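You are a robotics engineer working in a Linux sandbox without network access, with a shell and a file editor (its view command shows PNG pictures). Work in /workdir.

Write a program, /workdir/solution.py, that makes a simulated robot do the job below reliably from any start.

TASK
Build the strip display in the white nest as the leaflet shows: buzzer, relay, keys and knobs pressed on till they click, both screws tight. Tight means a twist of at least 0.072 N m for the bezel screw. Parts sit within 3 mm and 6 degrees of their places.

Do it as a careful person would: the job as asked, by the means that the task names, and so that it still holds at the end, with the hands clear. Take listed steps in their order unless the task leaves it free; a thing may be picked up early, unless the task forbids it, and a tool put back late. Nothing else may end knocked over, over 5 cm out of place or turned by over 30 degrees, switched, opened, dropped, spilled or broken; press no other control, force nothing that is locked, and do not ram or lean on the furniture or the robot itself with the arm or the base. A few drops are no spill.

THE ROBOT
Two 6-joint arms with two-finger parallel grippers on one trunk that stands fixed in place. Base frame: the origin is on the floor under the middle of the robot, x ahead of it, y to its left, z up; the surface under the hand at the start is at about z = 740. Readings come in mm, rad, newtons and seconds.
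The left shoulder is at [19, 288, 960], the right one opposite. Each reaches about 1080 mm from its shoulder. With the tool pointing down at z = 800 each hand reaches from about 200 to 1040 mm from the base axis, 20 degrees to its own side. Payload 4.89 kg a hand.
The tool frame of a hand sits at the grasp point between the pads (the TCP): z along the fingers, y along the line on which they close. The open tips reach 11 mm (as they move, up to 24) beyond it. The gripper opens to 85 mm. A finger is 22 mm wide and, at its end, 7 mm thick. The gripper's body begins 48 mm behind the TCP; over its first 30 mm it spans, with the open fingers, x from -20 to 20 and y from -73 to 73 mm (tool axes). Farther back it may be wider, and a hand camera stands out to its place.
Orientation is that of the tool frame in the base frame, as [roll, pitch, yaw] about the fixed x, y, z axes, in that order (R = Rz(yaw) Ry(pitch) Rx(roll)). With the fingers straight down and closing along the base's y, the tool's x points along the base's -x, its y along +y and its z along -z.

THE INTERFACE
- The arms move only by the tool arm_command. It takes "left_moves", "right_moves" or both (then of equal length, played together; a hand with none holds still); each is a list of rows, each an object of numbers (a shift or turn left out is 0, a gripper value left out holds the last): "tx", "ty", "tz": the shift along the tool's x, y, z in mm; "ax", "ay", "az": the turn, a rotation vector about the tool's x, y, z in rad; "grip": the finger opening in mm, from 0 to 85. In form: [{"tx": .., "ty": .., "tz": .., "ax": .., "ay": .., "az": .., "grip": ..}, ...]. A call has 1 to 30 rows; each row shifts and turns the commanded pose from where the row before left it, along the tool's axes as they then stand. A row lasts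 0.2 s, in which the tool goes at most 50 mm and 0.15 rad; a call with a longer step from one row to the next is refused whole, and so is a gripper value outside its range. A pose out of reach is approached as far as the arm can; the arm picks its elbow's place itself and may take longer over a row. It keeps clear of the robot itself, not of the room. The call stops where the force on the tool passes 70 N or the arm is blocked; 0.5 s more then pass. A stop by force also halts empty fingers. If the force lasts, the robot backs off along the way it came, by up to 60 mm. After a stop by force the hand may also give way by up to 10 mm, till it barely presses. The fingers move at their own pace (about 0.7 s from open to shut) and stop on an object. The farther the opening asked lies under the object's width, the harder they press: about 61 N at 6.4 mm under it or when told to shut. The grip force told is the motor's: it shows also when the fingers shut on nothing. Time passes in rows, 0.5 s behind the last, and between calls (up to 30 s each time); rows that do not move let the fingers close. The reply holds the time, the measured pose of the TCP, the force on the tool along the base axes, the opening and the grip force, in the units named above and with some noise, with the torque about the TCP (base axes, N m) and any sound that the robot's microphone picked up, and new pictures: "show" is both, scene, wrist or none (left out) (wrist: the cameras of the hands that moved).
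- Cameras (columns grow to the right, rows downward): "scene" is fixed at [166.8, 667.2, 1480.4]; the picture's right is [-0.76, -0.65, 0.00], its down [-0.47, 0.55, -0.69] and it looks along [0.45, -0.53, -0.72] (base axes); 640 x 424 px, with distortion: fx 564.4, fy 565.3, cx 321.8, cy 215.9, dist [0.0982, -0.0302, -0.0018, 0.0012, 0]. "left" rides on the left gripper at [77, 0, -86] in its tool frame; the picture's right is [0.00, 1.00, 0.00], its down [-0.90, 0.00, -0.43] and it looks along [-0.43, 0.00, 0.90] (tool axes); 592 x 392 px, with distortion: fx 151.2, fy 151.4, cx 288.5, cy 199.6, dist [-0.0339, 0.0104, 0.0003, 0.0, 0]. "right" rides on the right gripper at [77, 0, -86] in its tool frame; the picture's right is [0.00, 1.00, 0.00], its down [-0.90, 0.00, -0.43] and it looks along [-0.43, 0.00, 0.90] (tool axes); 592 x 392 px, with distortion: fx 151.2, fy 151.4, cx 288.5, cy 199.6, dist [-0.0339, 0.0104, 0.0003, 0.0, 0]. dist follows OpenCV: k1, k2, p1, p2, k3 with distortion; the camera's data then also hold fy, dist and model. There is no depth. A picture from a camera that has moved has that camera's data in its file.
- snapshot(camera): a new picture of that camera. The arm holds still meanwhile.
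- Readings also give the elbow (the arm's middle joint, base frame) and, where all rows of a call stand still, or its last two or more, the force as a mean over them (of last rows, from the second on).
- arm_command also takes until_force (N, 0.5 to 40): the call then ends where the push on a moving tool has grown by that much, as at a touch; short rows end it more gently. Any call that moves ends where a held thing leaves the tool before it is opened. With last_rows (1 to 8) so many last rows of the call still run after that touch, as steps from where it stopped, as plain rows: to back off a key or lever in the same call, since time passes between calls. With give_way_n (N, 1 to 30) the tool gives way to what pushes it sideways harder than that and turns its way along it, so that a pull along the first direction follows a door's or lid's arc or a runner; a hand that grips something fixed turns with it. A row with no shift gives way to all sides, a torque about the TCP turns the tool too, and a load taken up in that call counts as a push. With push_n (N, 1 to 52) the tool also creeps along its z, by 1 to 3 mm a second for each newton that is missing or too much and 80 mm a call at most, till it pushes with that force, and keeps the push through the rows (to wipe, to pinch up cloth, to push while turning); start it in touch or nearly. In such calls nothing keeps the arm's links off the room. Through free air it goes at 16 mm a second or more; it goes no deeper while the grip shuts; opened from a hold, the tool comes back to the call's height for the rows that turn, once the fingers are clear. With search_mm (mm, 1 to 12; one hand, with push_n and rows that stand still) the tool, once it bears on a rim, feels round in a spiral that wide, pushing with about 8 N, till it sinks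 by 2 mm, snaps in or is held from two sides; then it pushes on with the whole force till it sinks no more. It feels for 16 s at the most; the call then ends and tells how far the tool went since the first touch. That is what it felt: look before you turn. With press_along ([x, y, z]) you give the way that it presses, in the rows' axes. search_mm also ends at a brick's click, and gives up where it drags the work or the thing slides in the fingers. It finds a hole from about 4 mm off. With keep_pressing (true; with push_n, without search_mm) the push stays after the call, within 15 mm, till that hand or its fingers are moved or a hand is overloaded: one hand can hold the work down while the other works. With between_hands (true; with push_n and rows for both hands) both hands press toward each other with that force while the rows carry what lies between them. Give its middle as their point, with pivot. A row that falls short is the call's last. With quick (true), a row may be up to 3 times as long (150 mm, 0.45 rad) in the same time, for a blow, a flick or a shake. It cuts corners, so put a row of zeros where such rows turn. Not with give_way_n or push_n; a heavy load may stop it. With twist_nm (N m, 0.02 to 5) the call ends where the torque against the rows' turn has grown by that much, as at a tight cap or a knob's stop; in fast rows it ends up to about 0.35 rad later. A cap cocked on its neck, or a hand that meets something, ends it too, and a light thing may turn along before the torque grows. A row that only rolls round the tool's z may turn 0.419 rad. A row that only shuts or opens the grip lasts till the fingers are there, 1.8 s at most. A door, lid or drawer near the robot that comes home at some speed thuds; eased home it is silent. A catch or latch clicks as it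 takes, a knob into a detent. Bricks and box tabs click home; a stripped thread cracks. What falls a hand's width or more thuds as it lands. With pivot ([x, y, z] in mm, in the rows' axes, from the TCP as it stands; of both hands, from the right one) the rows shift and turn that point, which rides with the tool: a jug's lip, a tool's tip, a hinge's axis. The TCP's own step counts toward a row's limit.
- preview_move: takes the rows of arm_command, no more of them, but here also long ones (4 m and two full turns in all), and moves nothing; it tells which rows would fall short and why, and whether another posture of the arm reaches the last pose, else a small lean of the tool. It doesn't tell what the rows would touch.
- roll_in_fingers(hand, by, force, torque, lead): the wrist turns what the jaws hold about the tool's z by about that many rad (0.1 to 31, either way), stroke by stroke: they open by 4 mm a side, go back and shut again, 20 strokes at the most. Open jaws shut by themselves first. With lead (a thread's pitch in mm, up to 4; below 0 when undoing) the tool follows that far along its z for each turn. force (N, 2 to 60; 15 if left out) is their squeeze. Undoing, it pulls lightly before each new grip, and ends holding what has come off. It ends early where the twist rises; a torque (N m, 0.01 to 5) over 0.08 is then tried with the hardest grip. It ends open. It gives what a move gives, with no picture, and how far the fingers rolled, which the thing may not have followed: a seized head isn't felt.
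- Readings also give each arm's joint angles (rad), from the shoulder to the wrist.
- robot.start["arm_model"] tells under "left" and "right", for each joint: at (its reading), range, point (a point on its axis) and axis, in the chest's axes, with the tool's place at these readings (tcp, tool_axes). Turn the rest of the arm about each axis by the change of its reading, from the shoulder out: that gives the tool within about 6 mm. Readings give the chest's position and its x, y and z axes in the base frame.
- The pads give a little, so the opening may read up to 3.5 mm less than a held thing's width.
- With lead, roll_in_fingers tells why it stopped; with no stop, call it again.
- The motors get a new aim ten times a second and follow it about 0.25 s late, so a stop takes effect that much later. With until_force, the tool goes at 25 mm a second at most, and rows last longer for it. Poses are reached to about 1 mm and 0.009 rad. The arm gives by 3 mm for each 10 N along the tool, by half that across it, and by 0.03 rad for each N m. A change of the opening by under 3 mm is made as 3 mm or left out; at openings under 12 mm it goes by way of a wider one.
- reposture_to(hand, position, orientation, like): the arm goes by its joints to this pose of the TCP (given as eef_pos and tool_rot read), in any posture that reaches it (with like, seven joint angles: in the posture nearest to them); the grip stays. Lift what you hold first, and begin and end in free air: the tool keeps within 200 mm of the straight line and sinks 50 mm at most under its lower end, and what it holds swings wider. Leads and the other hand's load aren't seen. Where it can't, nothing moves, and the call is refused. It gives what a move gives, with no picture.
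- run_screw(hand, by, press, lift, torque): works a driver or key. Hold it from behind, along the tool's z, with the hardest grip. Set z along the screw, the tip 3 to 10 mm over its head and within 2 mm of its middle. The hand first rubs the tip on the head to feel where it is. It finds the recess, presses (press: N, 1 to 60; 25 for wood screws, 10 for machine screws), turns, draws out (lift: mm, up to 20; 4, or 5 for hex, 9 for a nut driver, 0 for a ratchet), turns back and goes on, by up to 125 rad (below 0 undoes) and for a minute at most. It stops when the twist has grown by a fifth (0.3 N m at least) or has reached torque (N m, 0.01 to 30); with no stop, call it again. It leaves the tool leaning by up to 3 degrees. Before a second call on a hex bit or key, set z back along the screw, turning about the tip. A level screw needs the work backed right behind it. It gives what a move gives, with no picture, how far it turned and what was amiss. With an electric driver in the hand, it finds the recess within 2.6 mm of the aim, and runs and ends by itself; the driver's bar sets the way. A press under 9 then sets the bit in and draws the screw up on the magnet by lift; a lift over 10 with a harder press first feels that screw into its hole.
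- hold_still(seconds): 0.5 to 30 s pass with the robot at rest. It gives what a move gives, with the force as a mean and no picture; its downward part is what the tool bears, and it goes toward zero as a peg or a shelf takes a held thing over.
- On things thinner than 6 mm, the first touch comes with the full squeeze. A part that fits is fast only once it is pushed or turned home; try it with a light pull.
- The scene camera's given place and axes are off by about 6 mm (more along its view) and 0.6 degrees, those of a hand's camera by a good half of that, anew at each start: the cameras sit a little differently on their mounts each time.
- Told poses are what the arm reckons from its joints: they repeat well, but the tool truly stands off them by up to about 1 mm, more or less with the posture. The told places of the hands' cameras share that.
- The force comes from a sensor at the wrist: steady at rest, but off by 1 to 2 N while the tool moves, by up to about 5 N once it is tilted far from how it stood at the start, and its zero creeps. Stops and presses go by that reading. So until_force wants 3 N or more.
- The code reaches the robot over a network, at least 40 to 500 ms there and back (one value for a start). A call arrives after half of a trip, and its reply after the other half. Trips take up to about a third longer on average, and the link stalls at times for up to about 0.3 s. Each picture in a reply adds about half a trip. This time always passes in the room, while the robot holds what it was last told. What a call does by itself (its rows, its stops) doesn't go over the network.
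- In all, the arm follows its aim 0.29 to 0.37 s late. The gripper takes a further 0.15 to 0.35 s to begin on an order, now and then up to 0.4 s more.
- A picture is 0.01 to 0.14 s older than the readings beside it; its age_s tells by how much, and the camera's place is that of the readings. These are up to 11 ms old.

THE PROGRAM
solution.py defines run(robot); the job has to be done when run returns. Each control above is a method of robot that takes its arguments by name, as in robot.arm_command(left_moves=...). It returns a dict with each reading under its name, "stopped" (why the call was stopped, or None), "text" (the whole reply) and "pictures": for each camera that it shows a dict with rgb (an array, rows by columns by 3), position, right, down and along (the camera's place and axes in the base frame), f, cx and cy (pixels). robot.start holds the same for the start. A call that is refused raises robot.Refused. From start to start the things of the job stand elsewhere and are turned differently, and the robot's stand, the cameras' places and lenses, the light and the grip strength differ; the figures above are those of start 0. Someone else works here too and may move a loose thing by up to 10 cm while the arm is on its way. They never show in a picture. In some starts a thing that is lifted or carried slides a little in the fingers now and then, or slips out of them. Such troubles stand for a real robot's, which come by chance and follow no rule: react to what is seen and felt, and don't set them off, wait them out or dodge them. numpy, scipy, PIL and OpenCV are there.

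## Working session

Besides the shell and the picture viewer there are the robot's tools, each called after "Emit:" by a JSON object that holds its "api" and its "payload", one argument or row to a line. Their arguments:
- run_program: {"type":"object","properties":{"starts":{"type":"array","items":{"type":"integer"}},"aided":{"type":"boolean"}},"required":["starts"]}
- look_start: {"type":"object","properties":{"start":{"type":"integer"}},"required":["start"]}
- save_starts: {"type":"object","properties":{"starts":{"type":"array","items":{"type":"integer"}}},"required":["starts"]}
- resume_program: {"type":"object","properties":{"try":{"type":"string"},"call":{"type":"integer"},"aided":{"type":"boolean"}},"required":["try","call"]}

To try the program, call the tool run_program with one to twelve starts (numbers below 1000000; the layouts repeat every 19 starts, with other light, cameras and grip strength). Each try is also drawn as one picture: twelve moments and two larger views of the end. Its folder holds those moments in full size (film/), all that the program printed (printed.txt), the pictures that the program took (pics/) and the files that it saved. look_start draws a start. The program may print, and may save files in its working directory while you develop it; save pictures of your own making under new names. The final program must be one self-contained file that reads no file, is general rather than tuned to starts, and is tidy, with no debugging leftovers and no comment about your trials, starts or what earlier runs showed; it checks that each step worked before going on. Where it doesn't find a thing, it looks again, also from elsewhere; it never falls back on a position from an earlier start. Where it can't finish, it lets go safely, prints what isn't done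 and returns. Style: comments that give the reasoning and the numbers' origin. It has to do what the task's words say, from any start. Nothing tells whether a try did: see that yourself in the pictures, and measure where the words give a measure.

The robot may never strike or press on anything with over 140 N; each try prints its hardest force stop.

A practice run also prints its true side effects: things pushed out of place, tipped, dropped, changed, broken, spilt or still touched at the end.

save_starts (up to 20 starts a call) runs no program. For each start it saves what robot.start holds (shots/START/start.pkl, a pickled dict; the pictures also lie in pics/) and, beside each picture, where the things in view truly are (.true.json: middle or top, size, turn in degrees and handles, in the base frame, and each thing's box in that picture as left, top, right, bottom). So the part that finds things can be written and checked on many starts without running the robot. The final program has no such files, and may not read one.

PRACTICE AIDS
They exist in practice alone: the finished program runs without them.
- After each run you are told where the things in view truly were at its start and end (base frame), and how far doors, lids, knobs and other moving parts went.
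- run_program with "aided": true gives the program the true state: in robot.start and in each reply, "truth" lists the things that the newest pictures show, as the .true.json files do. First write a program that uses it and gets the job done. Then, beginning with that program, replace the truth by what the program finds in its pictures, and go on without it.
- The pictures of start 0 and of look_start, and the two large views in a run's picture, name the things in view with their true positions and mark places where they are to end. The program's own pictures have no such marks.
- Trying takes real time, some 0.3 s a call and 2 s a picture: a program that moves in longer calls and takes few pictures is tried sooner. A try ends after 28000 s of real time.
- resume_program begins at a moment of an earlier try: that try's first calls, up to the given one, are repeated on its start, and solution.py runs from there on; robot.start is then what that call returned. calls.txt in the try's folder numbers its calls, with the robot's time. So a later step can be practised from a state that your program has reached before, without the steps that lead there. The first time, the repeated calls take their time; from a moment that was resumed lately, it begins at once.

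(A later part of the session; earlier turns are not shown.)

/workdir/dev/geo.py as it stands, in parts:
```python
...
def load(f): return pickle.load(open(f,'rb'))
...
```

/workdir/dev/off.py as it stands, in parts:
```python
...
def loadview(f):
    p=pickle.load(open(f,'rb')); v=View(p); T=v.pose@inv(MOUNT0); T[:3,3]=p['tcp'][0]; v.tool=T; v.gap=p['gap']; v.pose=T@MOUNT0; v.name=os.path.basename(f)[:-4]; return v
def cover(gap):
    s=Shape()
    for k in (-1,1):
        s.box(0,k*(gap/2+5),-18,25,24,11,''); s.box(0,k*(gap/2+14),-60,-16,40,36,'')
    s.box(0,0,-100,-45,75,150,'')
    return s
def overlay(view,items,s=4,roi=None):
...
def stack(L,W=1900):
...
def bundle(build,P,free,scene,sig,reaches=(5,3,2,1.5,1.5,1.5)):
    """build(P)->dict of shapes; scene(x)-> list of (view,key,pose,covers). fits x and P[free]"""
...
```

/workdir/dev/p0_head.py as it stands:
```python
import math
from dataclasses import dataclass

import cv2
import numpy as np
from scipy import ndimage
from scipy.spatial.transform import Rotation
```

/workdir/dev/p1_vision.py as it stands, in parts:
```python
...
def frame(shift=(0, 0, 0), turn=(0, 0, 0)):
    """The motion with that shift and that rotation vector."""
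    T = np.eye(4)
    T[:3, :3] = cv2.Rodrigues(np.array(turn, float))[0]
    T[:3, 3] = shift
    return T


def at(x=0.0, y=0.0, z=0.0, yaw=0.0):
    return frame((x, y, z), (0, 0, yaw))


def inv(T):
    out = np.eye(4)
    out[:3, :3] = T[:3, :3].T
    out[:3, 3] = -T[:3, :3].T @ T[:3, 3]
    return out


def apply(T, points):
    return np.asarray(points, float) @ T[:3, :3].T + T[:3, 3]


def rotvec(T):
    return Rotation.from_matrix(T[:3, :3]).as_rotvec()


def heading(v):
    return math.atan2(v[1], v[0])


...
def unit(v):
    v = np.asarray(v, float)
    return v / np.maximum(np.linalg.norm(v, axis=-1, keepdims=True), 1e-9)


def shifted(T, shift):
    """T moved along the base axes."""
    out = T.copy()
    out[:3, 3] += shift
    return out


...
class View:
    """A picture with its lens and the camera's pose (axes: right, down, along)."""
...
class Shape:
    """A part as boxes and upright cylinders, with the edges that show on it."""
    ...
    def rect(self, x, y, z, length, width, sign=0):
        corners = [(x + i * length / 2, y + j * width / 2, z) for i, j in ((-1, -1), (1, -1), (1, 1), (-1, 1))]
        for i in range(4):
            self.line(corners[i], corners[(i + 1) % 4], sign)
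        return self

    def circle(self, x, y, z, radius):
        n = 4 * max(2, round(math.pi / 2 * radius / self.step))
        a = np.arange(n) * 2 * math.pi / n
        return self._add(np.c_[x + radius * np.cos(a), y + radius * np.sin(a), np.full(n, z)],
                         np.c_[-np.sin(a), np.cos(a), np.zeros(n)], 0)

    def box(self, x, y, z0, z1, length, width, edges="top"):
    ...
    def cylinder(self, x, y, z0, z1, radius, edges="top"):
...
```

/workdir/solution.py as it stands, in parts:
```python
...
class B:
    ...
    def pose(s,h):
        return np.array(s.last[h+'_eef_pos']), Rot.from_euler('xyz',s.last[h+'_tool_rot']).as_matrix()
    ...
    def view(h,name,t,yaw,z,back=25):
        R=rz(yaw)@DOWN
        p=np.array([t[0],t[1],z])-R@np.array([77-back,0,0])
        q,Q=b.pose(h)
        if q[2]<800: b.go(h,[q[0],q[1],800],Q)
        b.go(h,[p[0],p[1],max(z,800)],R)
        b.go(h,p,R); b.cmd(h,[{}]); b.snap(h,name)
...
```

View /workdir/tmp/a.png

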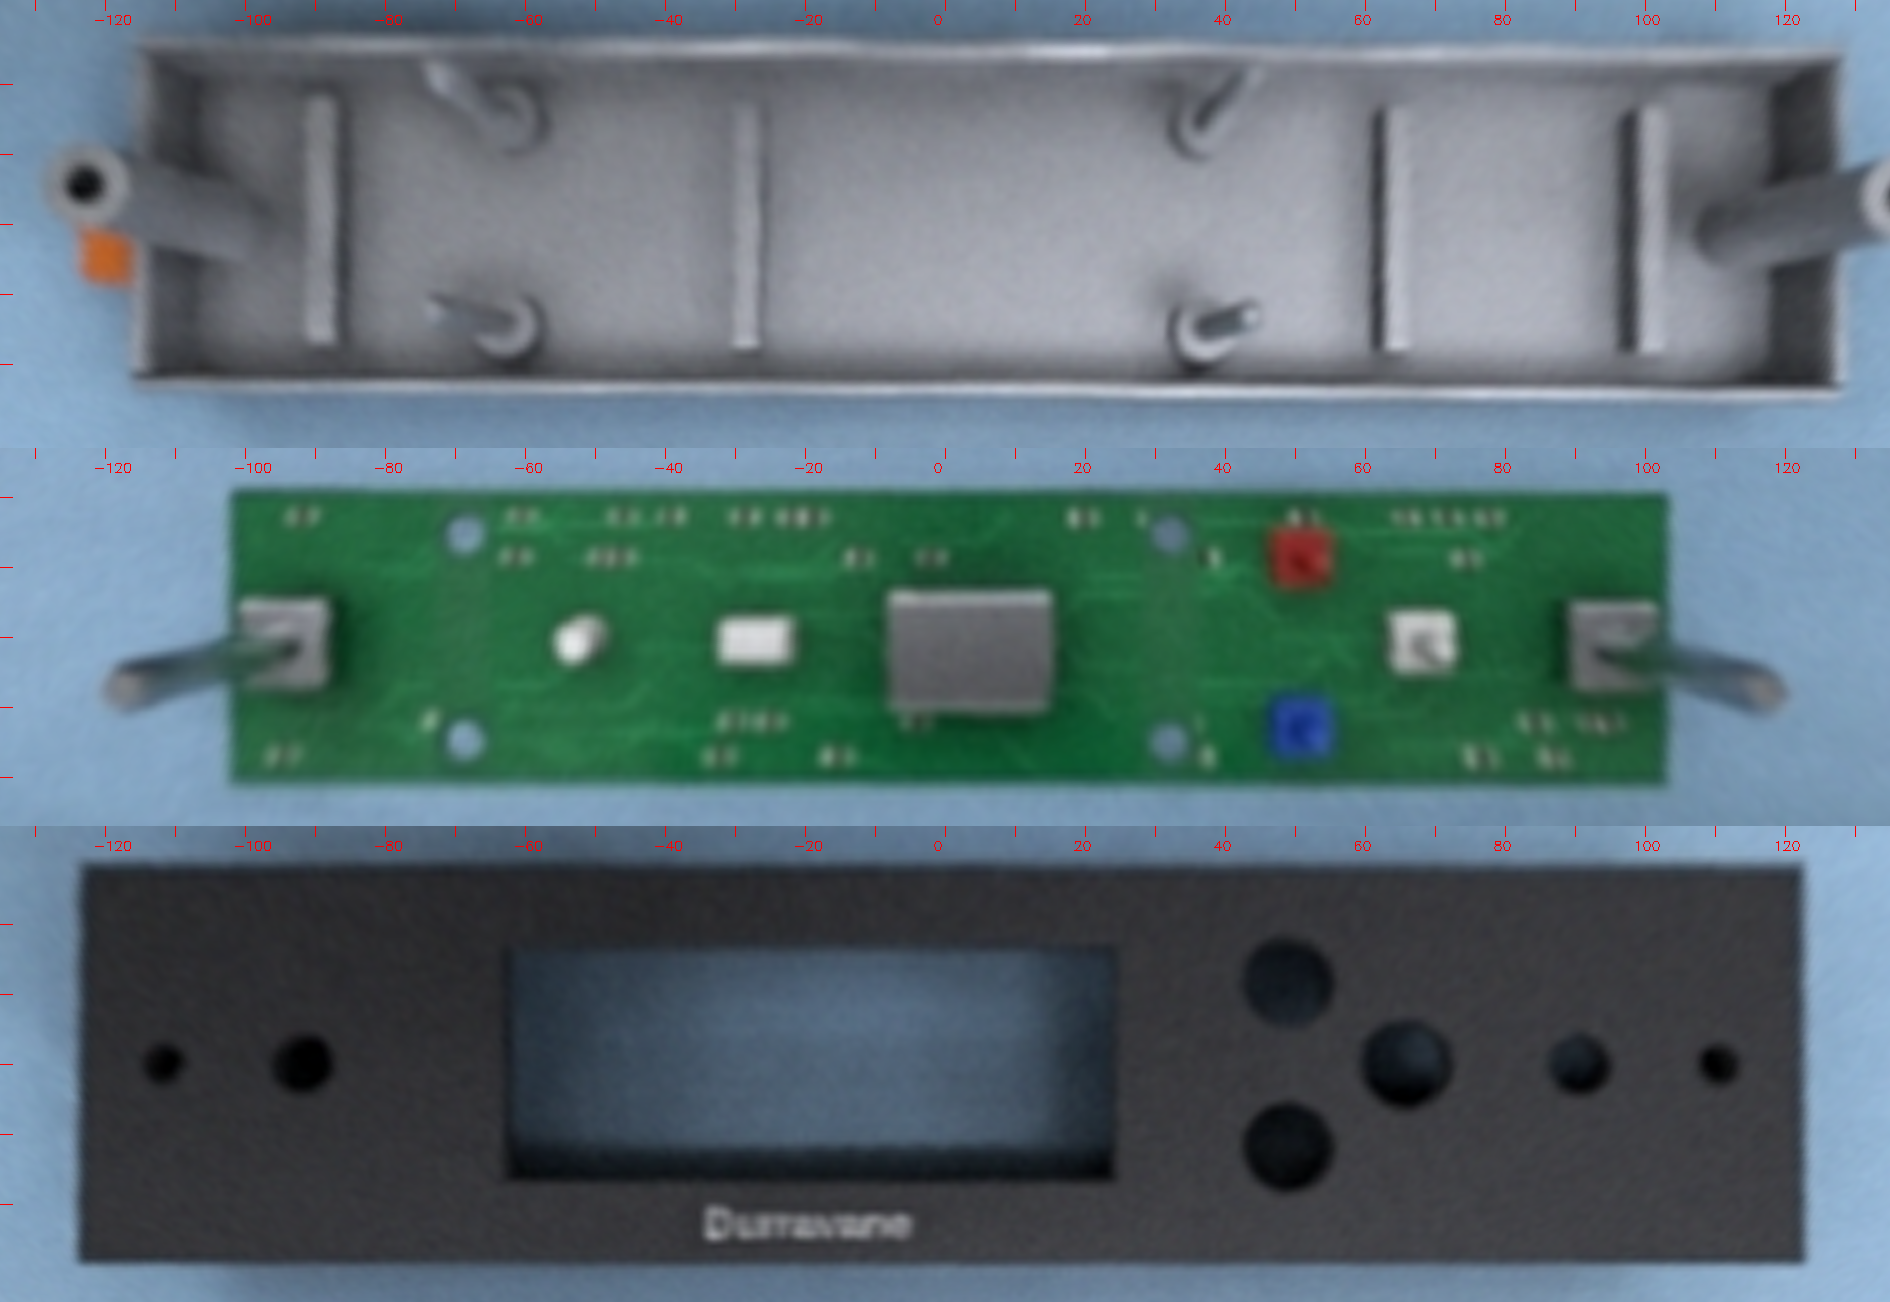

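```bash
cd /workdir; cat > tmp/parts2.py <<'E'
exec(open('/workdir/dev/off.py').read())
M0,N0=pickle.load(open('tmp/m0.pkl','rb')); M0[2,3]-=2
VS={k:[loadview(f) for f in sorted(glob.glob(f'runs/004_start0/{k}?.pkl'))] for k in ('nest','housing','board','bezel')}
P=dict(L=299,W=95,H=12,ox=-128.5,ol=12,ow=22,
 gx0=57,gx1=118,gy0=26.3,gy1=38,gh=18,ex0=123,ex1=135,ey=24,sy0=12,
 hL=244,hW=50,hH=10,bx=112,bz=29,br=5.5,bh=2.5,tx=-127.5,tl=10,tw=18,tz=8,px0=-68.3,px1=32.3,py=15,sz=6,sr=4.5,
 pL=208,pW=42.5,pH=1.6,qx0=-69.6,qx1=32.3,qy=15,qr=3,cx=4,cl=22,cw=16,cz=10,ux=-52.5,ur=2.7,uz=7,rx=-27,rl=9,rw=5.5,rz=7,kx=50.5,ky=12,kw=8,kz=5,wx=67,nx=92,nw=12,nz=7,shr=3,shz=34,
 zL=249,zW=57.5,zH=24,wx0=-19,wl=88,ww=34,zkx=50,zky=12,zkr=6.5,zwx=67,znx=92,znr=4.3,zsx=112.3,zsr=3)
def build(p):
    n=Shape(); n.box(0,0,0,p['H'],p['L'],p['W']); n.rect(p['ox'],0,p['H'],p['ol'],p['ow'])
    for i in(-1,1):
        for j in(-1,1):
            n.box(i*(p['gx0']+p['gx1'])/2,j*(p['gy0']+p['gy1'])/2,p['H'],p['gh']-2,p['gx1']-p['gx0'],p['gy1']-p['gy0'],'foot')
            n.box(i*(p['gx0']+p['gx1'])/2,j*(p['gy0']+p['gy1']+2)/2,p['H'],p['gh'],p['gx1']-p['gx0']-2,p['gy1']-p['gy0']-2,'')
        n.box(-(p['ex0']+p['ex1'])/2,i*(p['ey']+p['sy0'])/2,p['H'],p['gh']-2,p['ex1']-p['ex0'],p['ey']-p['sy0'],'foot')
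    n.box((p['ex0']+p['ex1'])/2,0,p['H'],p['gh']-2,p['ex1']-p['ex0'],p['ey']*2,'foot')
    h=Shape(); h.rect(0,0,p['hH'],p['hL']-2,p['hW']-2,1)
    for i in(-1,1):
        h.box(0,i*(p['hW']/2-1),0,p['hH']-.1,p['hL'],2,''); h.box(i*(p['hL']/2-1),0,0,p['hH']-.1,2,p['hW'],'')
        h.cylinder(i*p['bx'],0,2,p['bz'],p['br']); h.circle(i*p['bx'],0,p['bz'],p['bh'])
        for x in(p['px0'],p['px1']): h.cylinder(x,i*p['py'],2,p['sz'],p['sr'])
    h.box(p['tx'],0,0,p['tz'],p['tl'],p['tw'])
    b=Shape(); b.box(0,0,0,p['pH'],p['pL'],p['pW']); b.box(p['cx'],0,p['pH'],p['cz'],p['cl'],p['cw'])
    b.cylinder(p['ux'],0,p['pH'],p['uz'],p['ur']); b.box(p['rx'],0,p['pH'],p['rz'],p['rl'],p['rw'])
    b.box(p['wx'],0,p['pH'],p['kz'],p['kw'],p['kw'])
    for i in(-1,1):
        b.box(p['kx'],i*p['ky'],p['pH'],p['kz'],p['kw'],p['kw']); b.box(i*p['nx'],0,p['pH'],p['nz'],p['nw'],p['nw']); b.cylinder(i*p['nx'],0,p['nz'],p['shz'],p['shr'],'top side')
        for x in(p['qx0'],p['qx1']): b.circle(x,i*p['qy'],p['pH']/2,p['qr'])
    z=Shape(); z.box(0,0,0,p['zH'],p['zL'],p['zW']); z.rect(p['wx0'],0,p['zH'],p['wl'],p['ww']); z.circle(p['zwx'],0,p['zH'],p['zkr'])
    for i in(-1,1):
        z.circle(p['zkx'],i*p['zky'],p['zH'],p['zkr']); z.circle(i*p['znx'],0,p['zH'],p['znr']); z.circle(i*p['zsx'],0,p['zH'],p['zsr'])
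    return dict(nest=n,housing=h,board=b,bezel=z)
T0=dict(nest=N0,housing=at(690,324,740,math.radians(-103))@at(6,0,0,-.005),board=at(594,350,740,math.radians(91))@at(.5),bezel=at(505,305,740,math.radians(-90))@at(-.5))
def scene(x):
    M=M0@frame(x[:3],x[3:6]); out=[]
    for i,k in enumerate(VS):
        y=x[6+3*i:9+3*i]; T=T0[k]@at(y[0],y[1],0,y[2])
        out+=[(v,k,inv(v.tool@M)@T,[(cover(v.gap),inv(M))]) for v in VS[k]]
    return out
sig=[4,4,4,.01,.01,.01]+[10,10,.05]*4
x,P,sd=bundle(build,P,[k for k in P if k not in('zH',)],scene,sig,(4,3,2,1.5,1.5,1.2))
M=M0@frame(x[:3],x[3:6]); print(M); TT={k:T0[k]@at(x[6+3*i],x[7+3*i],0,x[8+3*i]) for i,k in enumerate(VS)}
for k,T in TT.items(): print(k,T[:3,3],math.degrees(heading(T[:3,0])))
pickle.dump((M,TT,P),open('tmp/m1.pkl','wb'))
S=build(P); sc=scene(x)
cv2.imwrite('tmp/a.png',stack([overlay(v,[(S[k],T,c)],4) for v,k,T,c in (sc[8],sc[10],sc[15],sc[17])]))
E
time python3 tmp/parts2.py
```

```text
n 7316 share 0.954 mad 0.182
L=299.05(0.11) W=95.12(0.04) H=10.96(0.06) ox=-128.57(0.09) ol=11.82(0.14) ow=22.20(0.17) gx0=55.38(0.05) gx1=118.00(3.00) gy0=26.07(0.03) gy1=39.46(0.09) gh=18.00(3.00) ex0=122.34(0.06) ex1=135.00(3.00) ey=25.08(0.15) sy0=11.28(0.10) hL=241.54(0.12) hW=50.15(0.05) hH=12.61(0.11) bx=111.96(0.06) bz=29.73(0.08) br=5.35(0.03) bh=2.09(0.04) tx=-127.91(1.35) tl=10.21(2.68) tw=17.97(0.16) tz=7.25(0.26) px0=-69.67(0.09) px1=32.06(0.08) py=15.07(0.05) sz=4.78(0.15) sr=4.96(0.04) pL=207.87(0.10) pW=42.69(0.04) pH=1.08(0.08) qx0=-69.60(3.00) qx1=32.30(3.00) qy=15.00(3.00) qr=3.00(3.00) cx=2.90(0.07) cl=22.21(0.12) cw=16.23(0.09) cz=11.12(0.12) ux=-52.16(0.14) ur=2.32(0.08) uz=6.47(0.23) rx=-27.50(0.12) rl=10.26(0.24) rw=6.08(0.19) rz=4.92(0.29) kx=50.12(0.09) ky=11.92(0.07) kw=8.65(0.08) kz=4.41(0.14) wx=67.04(0.10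) nx=92.17(0.06) nw=12.26(0.08) nz=7.10(0.12) shr=2.70(0.04) shz=33.00(0.14) zL=248.30(0.07) zW=57.77(0.03) wx0=-18.89(0.05) wl=88.04(0.08) ww=33.65(0.05) zkx=49.93(0.06) zky=11.90(0.05) zkr=6.46(0.03) zwx=66.92(0.08) znx=91.81(0.06) znr=4.19(0.04) zsx=111.94(0.06) zsr=2.66(0.04)
[[  0.01  -0.9   -0.44  77.89]
 [  1.     0.01   0.     2.31]
 [  0.    -0.44   0.9  -90.01]
 [  0.     0.     0.     1.  ]]
nest [635.01   0.73 740.  ] -90.02308191594888
housing [688.97 318.2  740.  ] -103.29097359963356
board [594.21 350.58 740.  ] 90.89543171161033
bezel [504.88 305.46 740.  ] -90.00441182779288
real	0m4.374s
user	0m5.096s
sys	0m0.147s
```

View /workdir/tmp/a.png

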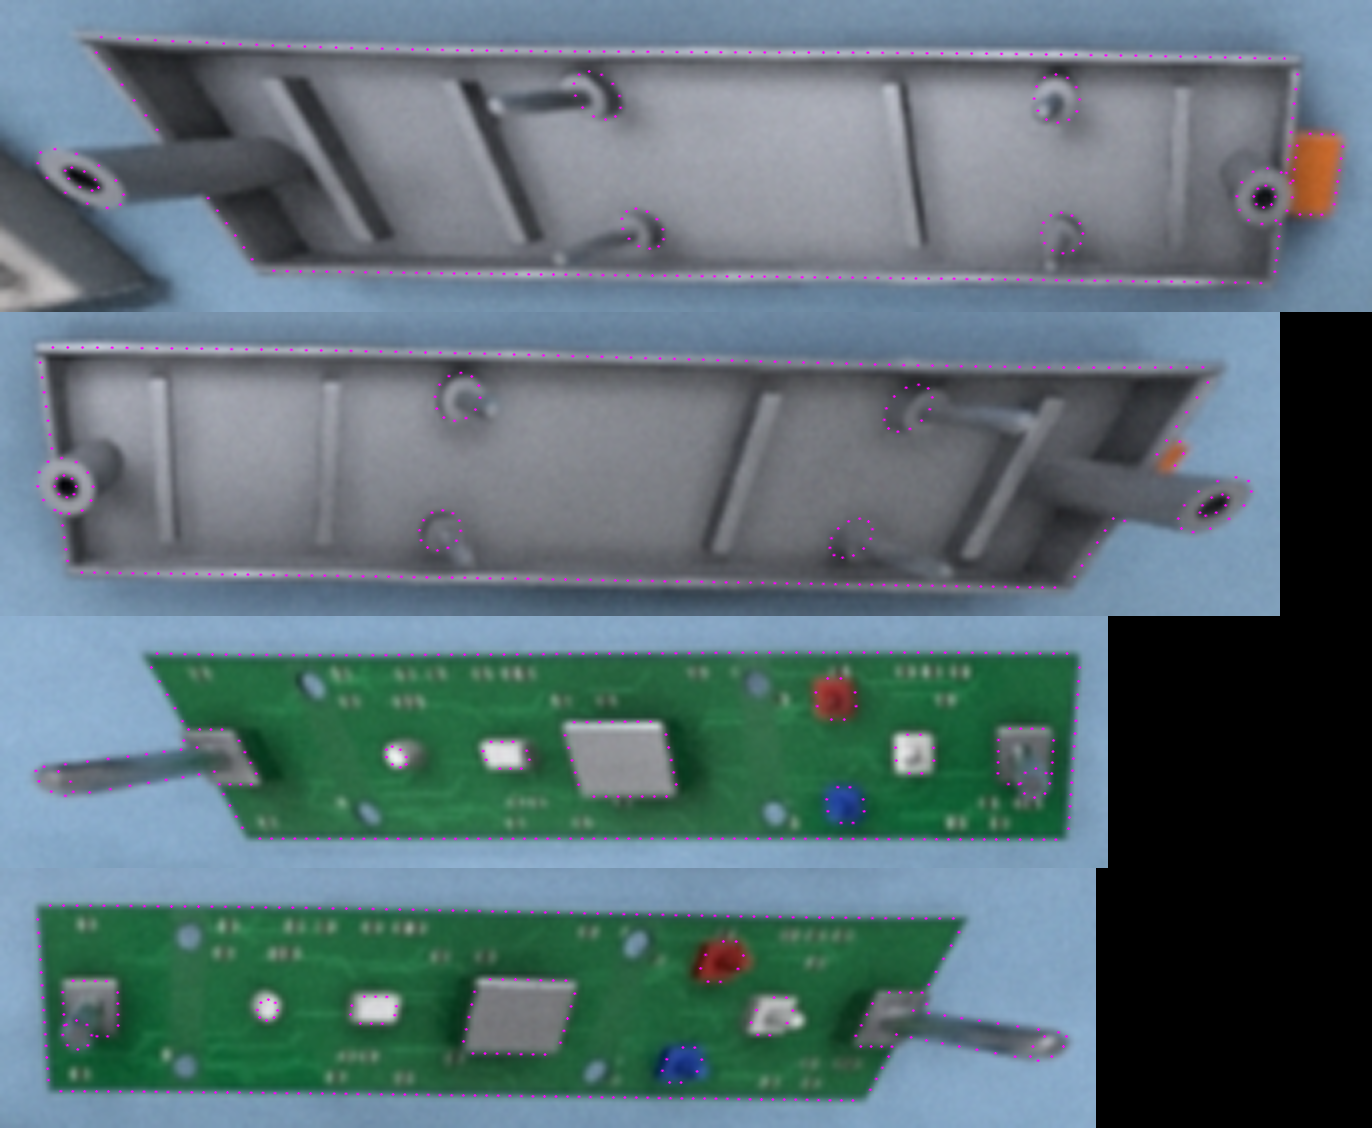

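```bash
cd /workdir
cat > dev/p3_arm.py <<'E'
# ----------------------------------------------------------------------------------------------
# An arm: its joints, its moves, its camera
# ----------------------------------------------------------------------------------------------

# Fingers straight down, closing along the base's y, the camera on the robot's side.
DOWN = frame(turn=(0, math.pi, 0))

# The hand camera in the tool's axes as the robot's description gives it; calibration refines it.
TOLD_MOUNT = np.array([[0, -0.9024, -0.431, 76.8], [1, 0, 0, 0], [0, -0.431, 0.9024, -86.3], [0, 0, 0, 1]])


class Chain:
    """The arm's joints from robot.start["arm_model"], in the base frame."""

    def __init__(self, model, start):
        chest = np.eye(4)
        chest[:3, :3], chest[:3, 3] = np.array(start["chest axes"]).T, start["chest position"]
        self.used = [i for i, axis in enumerate(model["axis"]) if np.linalg.norm(axis) > 0.5]
        self.zero = np.array(model["at"])[self.used]
        self.range = np.array(model["range"])[self.used]
        self.points = apply(chest, np.array(model["point"])[self.used])
        self.axes = unit(np.array(model["axis"])[self.used] @ chest[:3, :3].T)
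        tool = np.eye(4)
        tool[:3, :3], tool[:3, 3] = np.array(model["tool_axes"]).T, model["tcp"]
        self.tool = chest @ tool

    def forward(self, joints):
        """The tool's pose, and a point on each joint's axis with that axis."""
        T, points, axes = np.eye(4), [], []
        for point, axis, angle in zip(self.points, self.axes, joints - self.zero):
            points.append(apply(T, point))
            axes.append(T[:3, :3] @ axis)
            turn = frame(turn=axis * angle)
            turn[:3, 3] = point - turn[:3, :3] @ point
            T = T @ turn
        return T @ self.tool, np.array(points), np.array(axes)

    def solve(self, goal, joints):
        """The joints for a pose, in the posture of the given ones; None where there are none."""
        joints = joints.copy()
        for _ in range(40):
            T, points, axes = self.forward(joints)
            miss = np.r_[goal[:3, 3] - T[:3, 3], 300 * rotvec(goal @ inv(T))]
            if np.linalg.norm(miss) < 0.5:
                return joints
            J = np.c_[np.cross(axes, T[:3, 3] - points), 300 * axes].T
            step = np.linalg.solve(J.T @ J + 100 * np.eye(len(joints)), J.T @ miss)
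            joints += step * min(1, 0.4 / np.abs(step).max())
        return None

    def easy(self, joints):
        """Clear of the joints' stops, of the stretched arm and of the straight wrist."""
        return bool(np.all(joints > self.range[:, 0] + 0.12) and np.all(joints < self.range[:, 1] - 0.12)
                    and joints[2] > 0.3 and abs(math.sin(joints[4])) > 0.3)


def row_between(a, b):
    step = inv(a) @ b
    return dict(zip(("tx", "ty", "tz", "ax", "ay", "az"), map(float, np.r_[step[:3, 3], rotvec(step)])))


def poses_between(a, b, step=45.0, turn=0.14, extra_roll=0.0):
    """Poses on the straight way from a to b. The tool leans over by the shortest way and rolls about its
    own z; extra_roll (a full turn) sends the roll round the other way."""
    z = (inv(a) @ b)[:3, 2]
    lean = unit(np.cross((0, 0, 1), z)) * math.acos(np.clip(z[2], -1, 1))
    roll = rotvec(inv(a @ frame(turn=lean)) @ b)[2] + extra_roll
    shift = b[:3, 3] - a[:3, 3]
    n = max(1, math.ceil(max(np.linalg.norm(shift) / step, math.hypot(np.linalg.norm(lean), roll) / turn)))
    return [shifted(a @ frame(turn=lean * k / n) @ at(yaw=roll * k / n), shift * k / n) for k in range(1, n + 1)]


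class Arm:
    def __init__(self, robot, side):
        self.robot, self.side = robot, side
        self.chain = Chain(robot.start["arm_model"][side], robot.start)
        self.mount = TOLD_MOUNT.copy()
        self.take(robot.start)

    def take(self, reply):
        """Keeps what a reply reads for this arm."""
        self.reply = reply
        self.pose = np.eye(4)
        self.pose[:3, :3] = Rotation.from_euler("xyz", reply[self.side + "_tool_rot"]).as_matrix()
        self.pose[:3, 3] = reply[self.side + "_eef_pos"]
        self.joints = np.array(reply[self.side + "_joint angles"])[self.chain.used]
        self.gap = reply[self.side + "_finger_gap"]
        self.force = np.array(reply[self.side + "_wrist_force"])
        self.view = None
        picture = reply.get("pictures", {}).get(self.side)
        if picture is not None:
            # The picture tells its axes with a digit more than the tool's angles have.
            self.view = View(picture, gap=self.gap)
            self.pose[:3, :3] = Rotation.from_matrix((self.view.pose @ inv(TOLD_MOUNT))[:3, :3]).as_matrix()
            self.view.tool, self.view.pose = self.pose.copy(), self.pose @ self.mount
        return reply

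    def command(self, rows, **options):
        return self.take(self.robot.arm_command(**{self.side + "_moves": rows}, **options))

    def follow(self, poses, grip=None, look=False, **options):
        rows = [row_between(a, b) for a, b in zip([self.pose] + poses, poses)]
        if grip is not None:
            rows[0]["grip"] = float(grip)
        if look:
            rows.append({})     # the picture may be 0.14 s older than the readings
        while len(rows) > 30:
            if self.command(rows[:30], **options)["stopped"]:
                return self.reply
            rows = rows[30:]
        return self.command(rows, **options, **({"show": "wrist"} if look else {}))

    def move(self, goal, step=45.0, **options):
        """A short straight move. The arm ignores aims within 1 mm of the last and ends long rows up to
        1 mm off, so the last row always comes down by 3 mm."""
        return self.follow(poses_between(self.pose, shifted(goal, (0, 0, 3)), step) + [goal], **options)

    def look(self):
        self.command([{}], show="wrist")
        return self.view

    def open_to(self, gap, **options):
        return self.command([{"grip": float(gap)}], **options)

E
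cat > dev/dbg.py <<'E'
import pickle
def keep(view,name):
    pickle.dump(dict(rgb=view.rgb.astype(np.uint8),focal=view.focal,centre=view.centre,dist=view.dist,pose=view.pose,tool=view.tool,gap=view.gap),open(name+'.view','wb'))
np.set_printoptions(precision=2,suppress=True,linewidth=170)
def down(x,y,z,yaw=0): return at(x,y,z,yaw)@DOWN
E
cat >> dev/off.py <<'E'
def getview(f):
    d=pickle.load(open(f,'rb')); v=View.__new__(View); v.__dict__.update(d); v.rgb=v.rgb.astype(np.float32); v.name=os.path.basename(f)[:-5]; return v
E
cat dev/p0_head.py dev/p1_vision.py dev/p3_arm.py dev/dbg.py > solution.py; cat >> solution.py <<'E'
def run(robot):
    L,R=Arm(robot,'left'),Arm(robot,'right')
    R.move(down(500,-450,1050))
    for a in (L,R):
        for i,(yaw,x,y,z) in enumerate(((0,690,0,810),(-1.57,635,-110,800),(1.57,635,110,800),(0,660,0,860))):
            if i==2: a.move(down(635,0,820,0))
            if i==0: a.move(down(600,0,1000))
            a.move(down(x,y,z,yaw),look=True); keep(a.view,f'{a.side}_nest{i}'); print(a.pose[:3,3]-[x,y,z],1000*rotvec(a.pose@inv(down(x,y,z,yaw))))
        a.move(down(540,-40,820))
        for g in (85,60,40,30,20,12,6,0):
            a.move(down(540,-40,800,0),grip=g); a.command([{},{}],show='wrist'); keep(a.view,f'{a.side}_gap{g}')
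            if g in (85,60,40,20,12,0) and (a is L or g in(85,0)):
                a.move(down(555,-40 if g<50 else -60,768 if g<70 else 756))
                r=a.command([{'tz':0.7}]*20,until_force=3)
                z,f=a.pose[2,3],a.force[2]; a.command([{}]*3)
                print(a.side,g,a.gap,'z',z,f,a.pose[2,3],a.force[2],r['stopped'])
                if g==0:
                    print(r['text'][-200:],[k for k in r])
                    for k in range(3): a.command([{'tz':2.2},{},{}]); print('  press',a.pose[:3,3],a.force)
                    a.move(down(555,-40,790)); print(a.pose[:3,3])
        a.move(down(540,-40,1000)); a.move(down(500,450 if a is L else -450,1050),grip=85)
E
```

```text
(no output)
```

Emit:
{"api": "run_program", "payload": {
  "starts": [0],
  "aided": true
}}

```text
start 0: the program ran to its end; ended at 171 s after 83 calls; force stops 0; side effects: none; picture: runs/006_start0/film.png
truly, at the start (base frame, mm): rear housing middle [690.0, 324.0, 755.0], turned -103.0 degrees; circuit board middle [594.0, 350.0, 757.0], turned 91.0 degrees; orange spacer middle [455.0, -40.0, 745.0], turned -80.0 degrees; orange spacer middle [429.0, -160.0, 745.0], turned 143.0 degrees; orange spacer middle [520.0, -121.0, 745.0], turned 100.0 degrees; orange spacer middle [447.0, 200.0, 745.0], turned 54.0 degrees; screen module middle [599.0, -215.0, 744.0], turned -151.0 degrees; front bezel middle [505.0, 305.0, 752.0], turned -90.0 degrees; round buzzer middle [718.0, 88.0, 745.0], turned -45.0 degrees; yellow relay middle [767.0, -131.0, 745.0], turned -20.0 degrees; red key cap middle [622.0, -288.0, 745.0], turned 157.0 degrees; blue key cap middle [422.0, 34.0, 745.0], turned 164.0 degrees; white key cap middle [550.0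, -356.0, 745.0], turned -55.0 degrees; bezel screw middle [536.0, 59.0, 743.0], turned 120.0 degrees; bezel screw middle [403.0, -34.0, 743.0], turned -131.0 degrees; silver knob middle [472.0, 107.0, 747.0], turned -19.0 degrees
truly, at the end (base frame, mm): rear housing middle [690.0, 324.0, 755.0], turned -103.0 degrees; circuit board middle [594.0, 350.0, 757.0], turned 91.0 degrees; orange spacer middle [455.0, -40.0, 745.0], turned -80.0 degrees; orange spacer middle [429.0, -160.0, 745.0], turned 143.0 degrees; orange spacer middle [520.0, -121.0, 745.0], turned 100.0 degrees; orange spacer middle [447.0, 200.0, 745.0], turned 54.0 degrees; screen module middle [599.0, -215.0, 744.0], turned -151.0 degrees; front bezel middle [505.0, 305.0, 752.0], turned -90.0 degrees; round buzzer middle [718.0, 88.0, 745.0], turned -45.0 degrees; yellow relay middle [767.0, -131.0, 745.0], turned -20.0 degrees; red key cap middle [622.0, -288.0, 745.0], turned 157.0 degrees; blue key cap middle [422.0, 34.0, 745.0], turned 164.0 degrees; white key cap middle [550.0, -356.0, 745.0], turned -55.0 degrees; bezel screw middle [536.0, 59.0, 743.0], turned 120.0 degrees; bezel screw middle [403.0, -34.0, 743.0], turned -131.0 degrees; silver knob middle [472.0, 107.0, 747.0], turned -19.0 degrees
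force on the tool changed by as much as was asked; the commanded pose now lies on the row's line, as far along as the tool got
left 0 0.0 z 762.9 0.9 762.9 0.5 stopped in row 11 (left hand): the force on the tool changed by as much as was asked; the commanded pose now lies on the row's line, as far along as the tool got
.0], [0.0, 1.0, 0.0], [0.0, 0.0, 1.0]]
stopped in row 11 (left hand): the force on the tool changed by as much as was asked; the commanded pose now lies on the row's line, as far along as the tool got ['stopped', 'text', 'clock', 'left_eef_pos', 'left_tool_rot', 'left_wrist_force', 'left_moment', 'left_finger_gap', 'left_gripper_force', 'left_joint angles', 'left_elbow', 'right_eef_pos', 'right_tool_rot', 'right_wrist_force', 'right_moment', 'right_finger_gap', 'right_gripper_force', 'right_joint angles', 'right_elbow', "left joints allow a turn about the tool's z of", 'chest position', 'chest axes', 'stopped in row 11 (left hand)', 'truth', 'pictures']
  press [554.9 -39.9 762.9] [-0.8  0.8  4.9]
  press [554.9 -39.9 762.8] [-1.9  1.8  9.5]
  press [554.9 -39.9 762.8] [-3.3  2.6 14. ]
[555.4 -40.3 783.3]
[ 0.1  0.6 -0.4] [ 0.04 -0.36  1.47]
[-0.8  0.2 -0.2] [ 0.31  1.2  -5.27]
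[ 0.1  0.1 -0.3] [ 1.79  5.37 -0.88]
[-0.3 -0.7  0.6] [-0.51 -9.12 -1.7 ]
right 85 85.2 z 750.7 0.7 750.7 0.9 stopped in row 11 (right hand): the force on the tool changed by as much as was asked; the commanded pose now lies on the row's line, as far along as the tool got
right 0 0.0 z 763.6 0.7 763.6 0.7 stopped in row 9 (right hand): the force on the tool changed by as much as was asked; the commanded pose now lies on the row's line, as far along as the tool got
.0], [0.0, 1.0, 0.0], [0.0, 0.0, 1.0]]
stopped in row 9 (right hand): the force on the tool changed by as much as was asked; the commanded pose now lies on the row's line, as far along as the tool got ['stopped', 'text', 'clock', 'left_eef_pos', 'left_tool_rot', 'left_wrist_force', 'left_moment', 'left_finger_gap', 'left_gripper_force', 'left_joint angles', 'left_elbow', 'right_eef_pos', 'right_tool_rot', 'right_wrist_force', 'right_moment', 'right_finger_gap', 'right_gripper_force', 'right_joint angles', 'right_elbow', "right joints allow a turn about the tool's z of", 'chest position', 'chest axes', 'stopped in row 9 (right hand)', 'truth', 'pictures']
  press [554.6 -39.8 763.5] [-0.6 -1.2  5.3]
  press [554.5 -39.8 763.5] [-2.4 -2.3  9.5]
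  press [554.5 -39.8 763.5] [-3.5 -2.8 14.6]
[555.1 -40.1 783.5]
```

```bash
cd /workdir; head -14 runs/006_start0/printed.txt | cut -c1-90; cat > tmp/v.py <<'E'
exec(open('/workdir/dev/off.py').read())
L=[]
for g in (85,40,20,12,0):
    v=getview(f'runs/006_start0/left_gap{g}.view'); im=v.rgb[195:310,200:380,::-1]
    L.append(cv2.resize((255*(im/255)**.6).astype(np.uint8),None,fx=3.5,fy=3.5,interpolation=cv2.INTER_CUBIC))
v=getview(f'runs/006_start0/left_gap12.view'); L.append(v.rgb[...,::-1].astype(np.uint8))
cv2.imwrite('tmp/a.png',stack(L))
E
python3 tmp/v.py
```

```text
[ 0.6 -1.   0.4] [1.31 0.67 1.67]
[0.  0.4 0.3] [-5.01 -2.71  0.55]
[ 0.8 -0.2 -1.1] [-2.33 -1.01 -1.2 ]
[-0.1  0.8 -0.5] [2.16 4.39 1.45]
left 85 85.2 z 749.5 0.5 749.5 0.3 stopped in row 11 (left hand): the force on the tool ch
left 60 60.5 z 757.6 0.7 757.6 0.5 stopped in row 19 (left hand): the force on the tool ch
left 40 40.3 z 761.4 0.8 761.4 0.5 stopped in row 14 (left hand): the force on the tool ch
left 20 20.5 z 763.0 1.1 763.1 0.6 stopped in row 12 (left hand): the force on the tool ch
left 12 12.4 z 763.4 0.5 763.4 0.0 stopped in row 11 (left hand): the force on the tool ch
left 0 0.0 z 762.9 0.9 762.9 0.5 stopped in row 11 (left hand): the force on the tool chan
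.0], [0.0, 1.0, 0.0], [0.0, 0.0, 1.0]]
stopped in row 11 (left hand): the force on the tool changed by as much as was asked; the 
  press [554.9 -39.9 762.9] [-0.8  0.8  4.9]
  press [554.9 -39.9 762.8] [-1.9  1.8  9.5]
```

View /workdir/tmp/a.png

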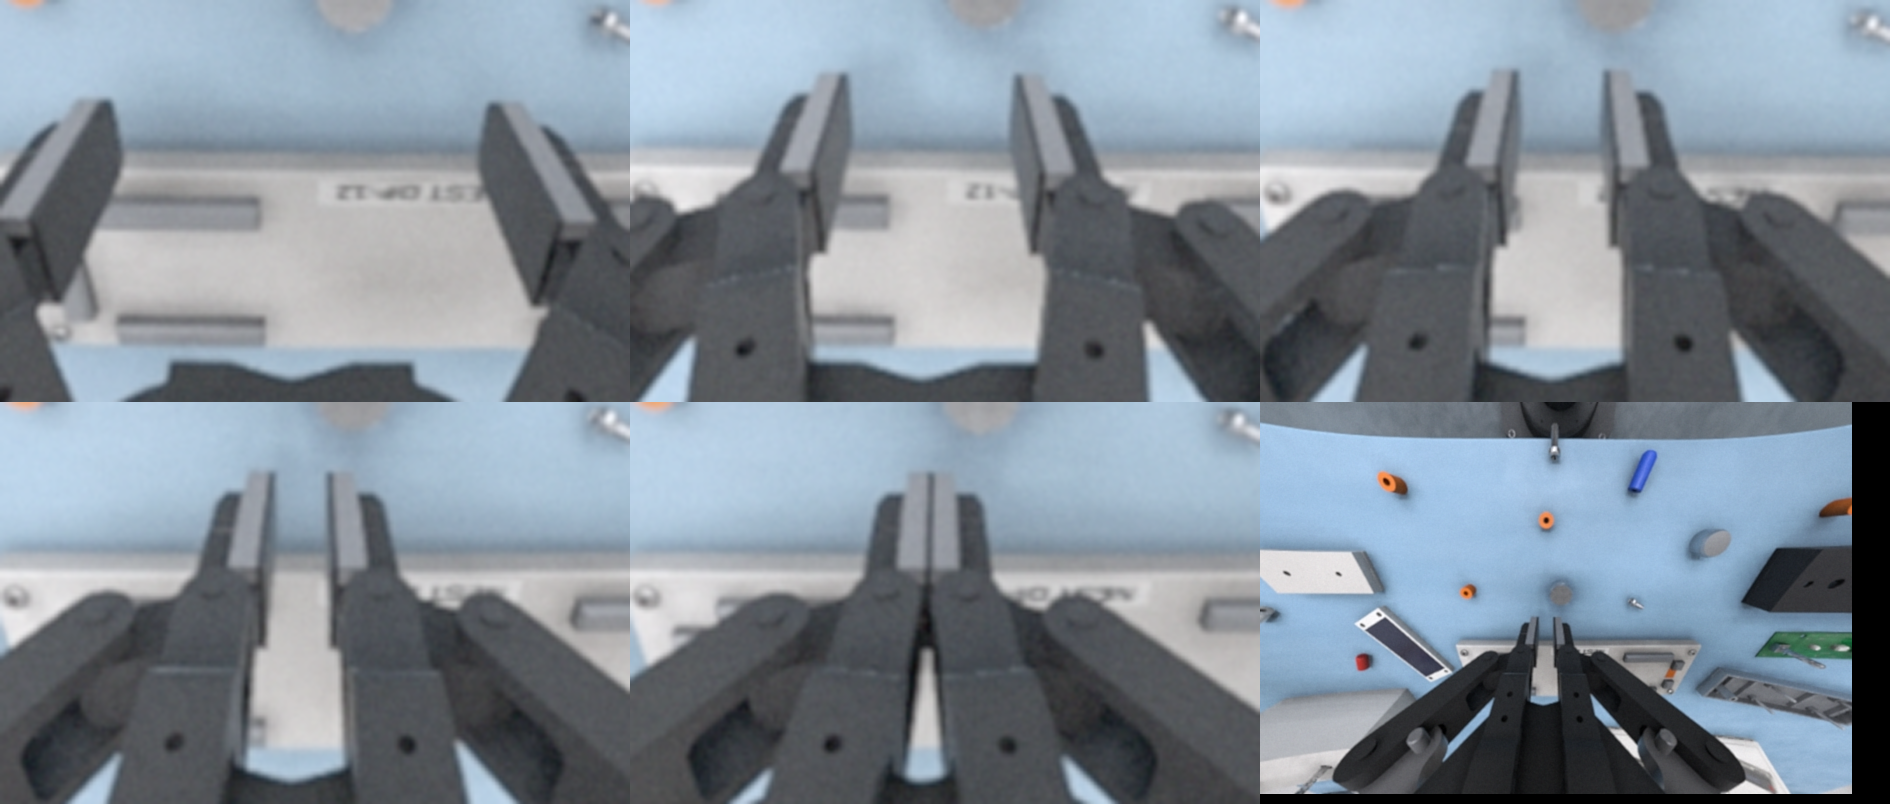

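```bash
cd /workdir
cat dev/p0_head.py dev/p1_vision.py dev/p3_arm.py dev/dbg.py > solution.py; cat >> solution.py <<'E'
def run(robot):
    L,R=Arm(robot,'left'),Arm(robot,'right')
    a=L; G=down(560,200,870); a.move(G)
    rng=np.random.default_rng(0)
    up=lambda d: shifted(G,(0,0,d))
    ends={'3':[up(3),G],'3,3':[up(6),up(3),G],'0,3':[up(3),up(3),G],'5,5':[up(10),up(5),G],'00,3':[up(3)]*3+[G],'3,0':[up(3),G,G,G],'2x5':[up(8),up(6),up(4),up(2),G],'10':[up(10),up(10),G],
      'twist':[up(3)@frame(turn=(.015,.015,.015)),up(3)@frame(turn=(.015,.015,.015)),G]}
    for k,e in ends.items():
        E=[]
        for i in range(6):
            X=shifted(G@frame(turn=rng.normal(size=3)*[.1,.1,.6]),rng.normal(size=3)*[50,50,10])
            P=[G]+poses_between(G,X)+poses_between(X,e[0])+e[1:]
            a.command([row_between(p,q) for p,q in zip(P,P[1:])])
            E.append(np.r_[a.pose[:3,3]-G[:3,3],1000*rotvec(a.pose@inv(G))])
        print(k,np.mean(E,0),np.std(E,0))
E
```

```text
(no output)
```

Emit:
{"api": "run_program", "payload": {
  "starts": [0],
  "aided": true
}}

```text
start 0: the program ran to its end; ended at 171 s after 55 calls; force stops 0; side effects: none; picture: runs/007_start0/film.png
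truly, at the start (base frame, mm): rear housing middle [690.0, 324.0, 755.0], turned -103.0 degrees; circuit board middle [594.0, 350.0, 757.0], turned 91.0 degrees; orange spacer middle [455.0, -40.0, 745.0], turned -80.0 degrees; orange spacer middle [429.0, -160.0, 745.0], turned 143.0 degrees; orange spacer middle [520.0, -121.0, 745.0], turned 100.0 degrees; orange spacer middle [447.0, 200.0, 745.0], turned 54.0 degrees; screen module middle [599.0, -215.0, 744.0], turned -151.0 degrees; front bezel middle [505.0, 305.0, 752.0], turned -90.0 degrees; round buzzer middle [718.0, 88.0, 745.0], turned -45.0 degrees; yellow relay middle [767.0, -131.0, 745.0], turned -20.0 degrees; red key cap middle [622.0, -288.0, 745.0], turned 157.0 degrees; blue key cap middle [422.0, 34.0, 745.0], turned 164.0 degrees; white key cap middle [550.0, -356.0, 745.0], turned -55.0 degrees; bezel screw middle [536.0, 59.0, 743.0], turned 120.0 degrees; bezel screw middle [403.0, -34.0, 743.0], turned -131.0 degrees; silver knob middle [472.0, 107.0, 747.0], turned -19.0 degrees
truly, at the end (base frame, mm): rear housing middle [690.0, 324.0, 755.0], turned -103.0 degrees; circuit board middle [594.0, 350.0, 757.0], turned 91.0 degrees; orange spacer middle [455.0, -40.0, 745.0], turned -80.0 degrees; orange spacer middle [429.0, -160.0, 745.0], turned 143.0 degrees; orange spacer middle [520.0, -121.0, 745.0], turned 100.0 degrees; orange spacer middle [447.0, 200.0, 745.0], turned 54.0 degrees; screen module middle [599.0, -215.0, 744.0], turned -151.0 degrees; front bezel middle [505.0, 305.0, 752.0], turned -90.0 degrees; round buzzer middle [718.0, 88.0, 745.0], turned -45.0 degrees; yellow relay middle [767.0, -131.0, 745.0], turned -20.0 degrees; red key cap middle [622.0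, -288.0, 745.0], turned 157.0 degrees; blue key cap middle [422.0, 34.0, 745.0], turned 164.0 degrees; white key cap middle [550.0, -356.0, 745.0], turned -55.0 degrees; bezel screw middle [536.0, 59.0, 743.0], turned 120.0 degrees; bezel screw middle [403.0, -34.0, 743.0], turned -131.0 degrees; silver knob middle [472.0, 107.0, 747.0], turned -19.0 degrees
3 [ 0.08 -0.23  0.18 -1.9  -0.67  0.8 ] [0.18 0.3  0.33 1.43 0.94 1.45]
3,3 [ 0.7   0.02  0.65 -0.67 -1.   -2.56] [0.31 0.18 0.22 2.1  1.   1.96]
0,3 [ 1.03  0.28  0.65 -2.59 -0.5  -1.87] [0.07 0.11 0.2  1.   1.98 1.96]
5,5 [ 1.    0.28  0.98 -2.59  0.5  -2.56] [0.35 0.18 0.3  1.16 2.43 2.28]
00,3 [ 0.75  0.17  0.3  -2.53  0.67 -0.67] [0.31 0.25 0.36 1.9  1.49 2.56]
3,0 [ 0.67  0.62  0.17 -0.2  -1.33 -0.73] [0.22 0.16 0.21 1.33 2.21 0.94]
2x5 [ 0.63  0.55 -0.12 -0.2  -0.83 -1.37] [0.25 0.24 0.17 2.36 1.67 1.84]
10 [ 0.8   0.78 -0.05 -0.73  1.   -1.53] [0.16 0.16 0.2  1.13 1.83 1.8 ]
twist [ 1.03  0.73 -0.32 -4.09  0.67 -2.09] [0.28 0.12 0.09 1.98 1.89 1.12]
```

```bash
cd /workdir; cat dev/p0_head.py dev/p1_vision.py dev/p3_arm.py dev/dbg.py > solution.py; cat >> solution.py <<'E'
def run(robot):
    L,R=Arm(robot,'left'),Arm(robot,'right')
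    a=L; rng=np.random.default_rng(0)
    def err(G): return np.r_[a.pose[:3,3]-G[:3,3],1000*rotvec(a.pose@inv(G))]
    for i in range(5):
        G=down(560+rng.normal()*50,100+rng.normal()*80,850,rng.normal()*.7)
        a.move(G); print('A',err(G)); a.look(); print(' l',err(G))
        for k in range(3):
            a.follow([shifted(G,(0,0,3)),G],look=True); print(' ',k,err(G))
        G=shifted(G,(0,0,-12)); a.follow(poses_between(a.pose,G,1.0),look=True); print(' d',err(G))
E
```

```text
(no output)
```

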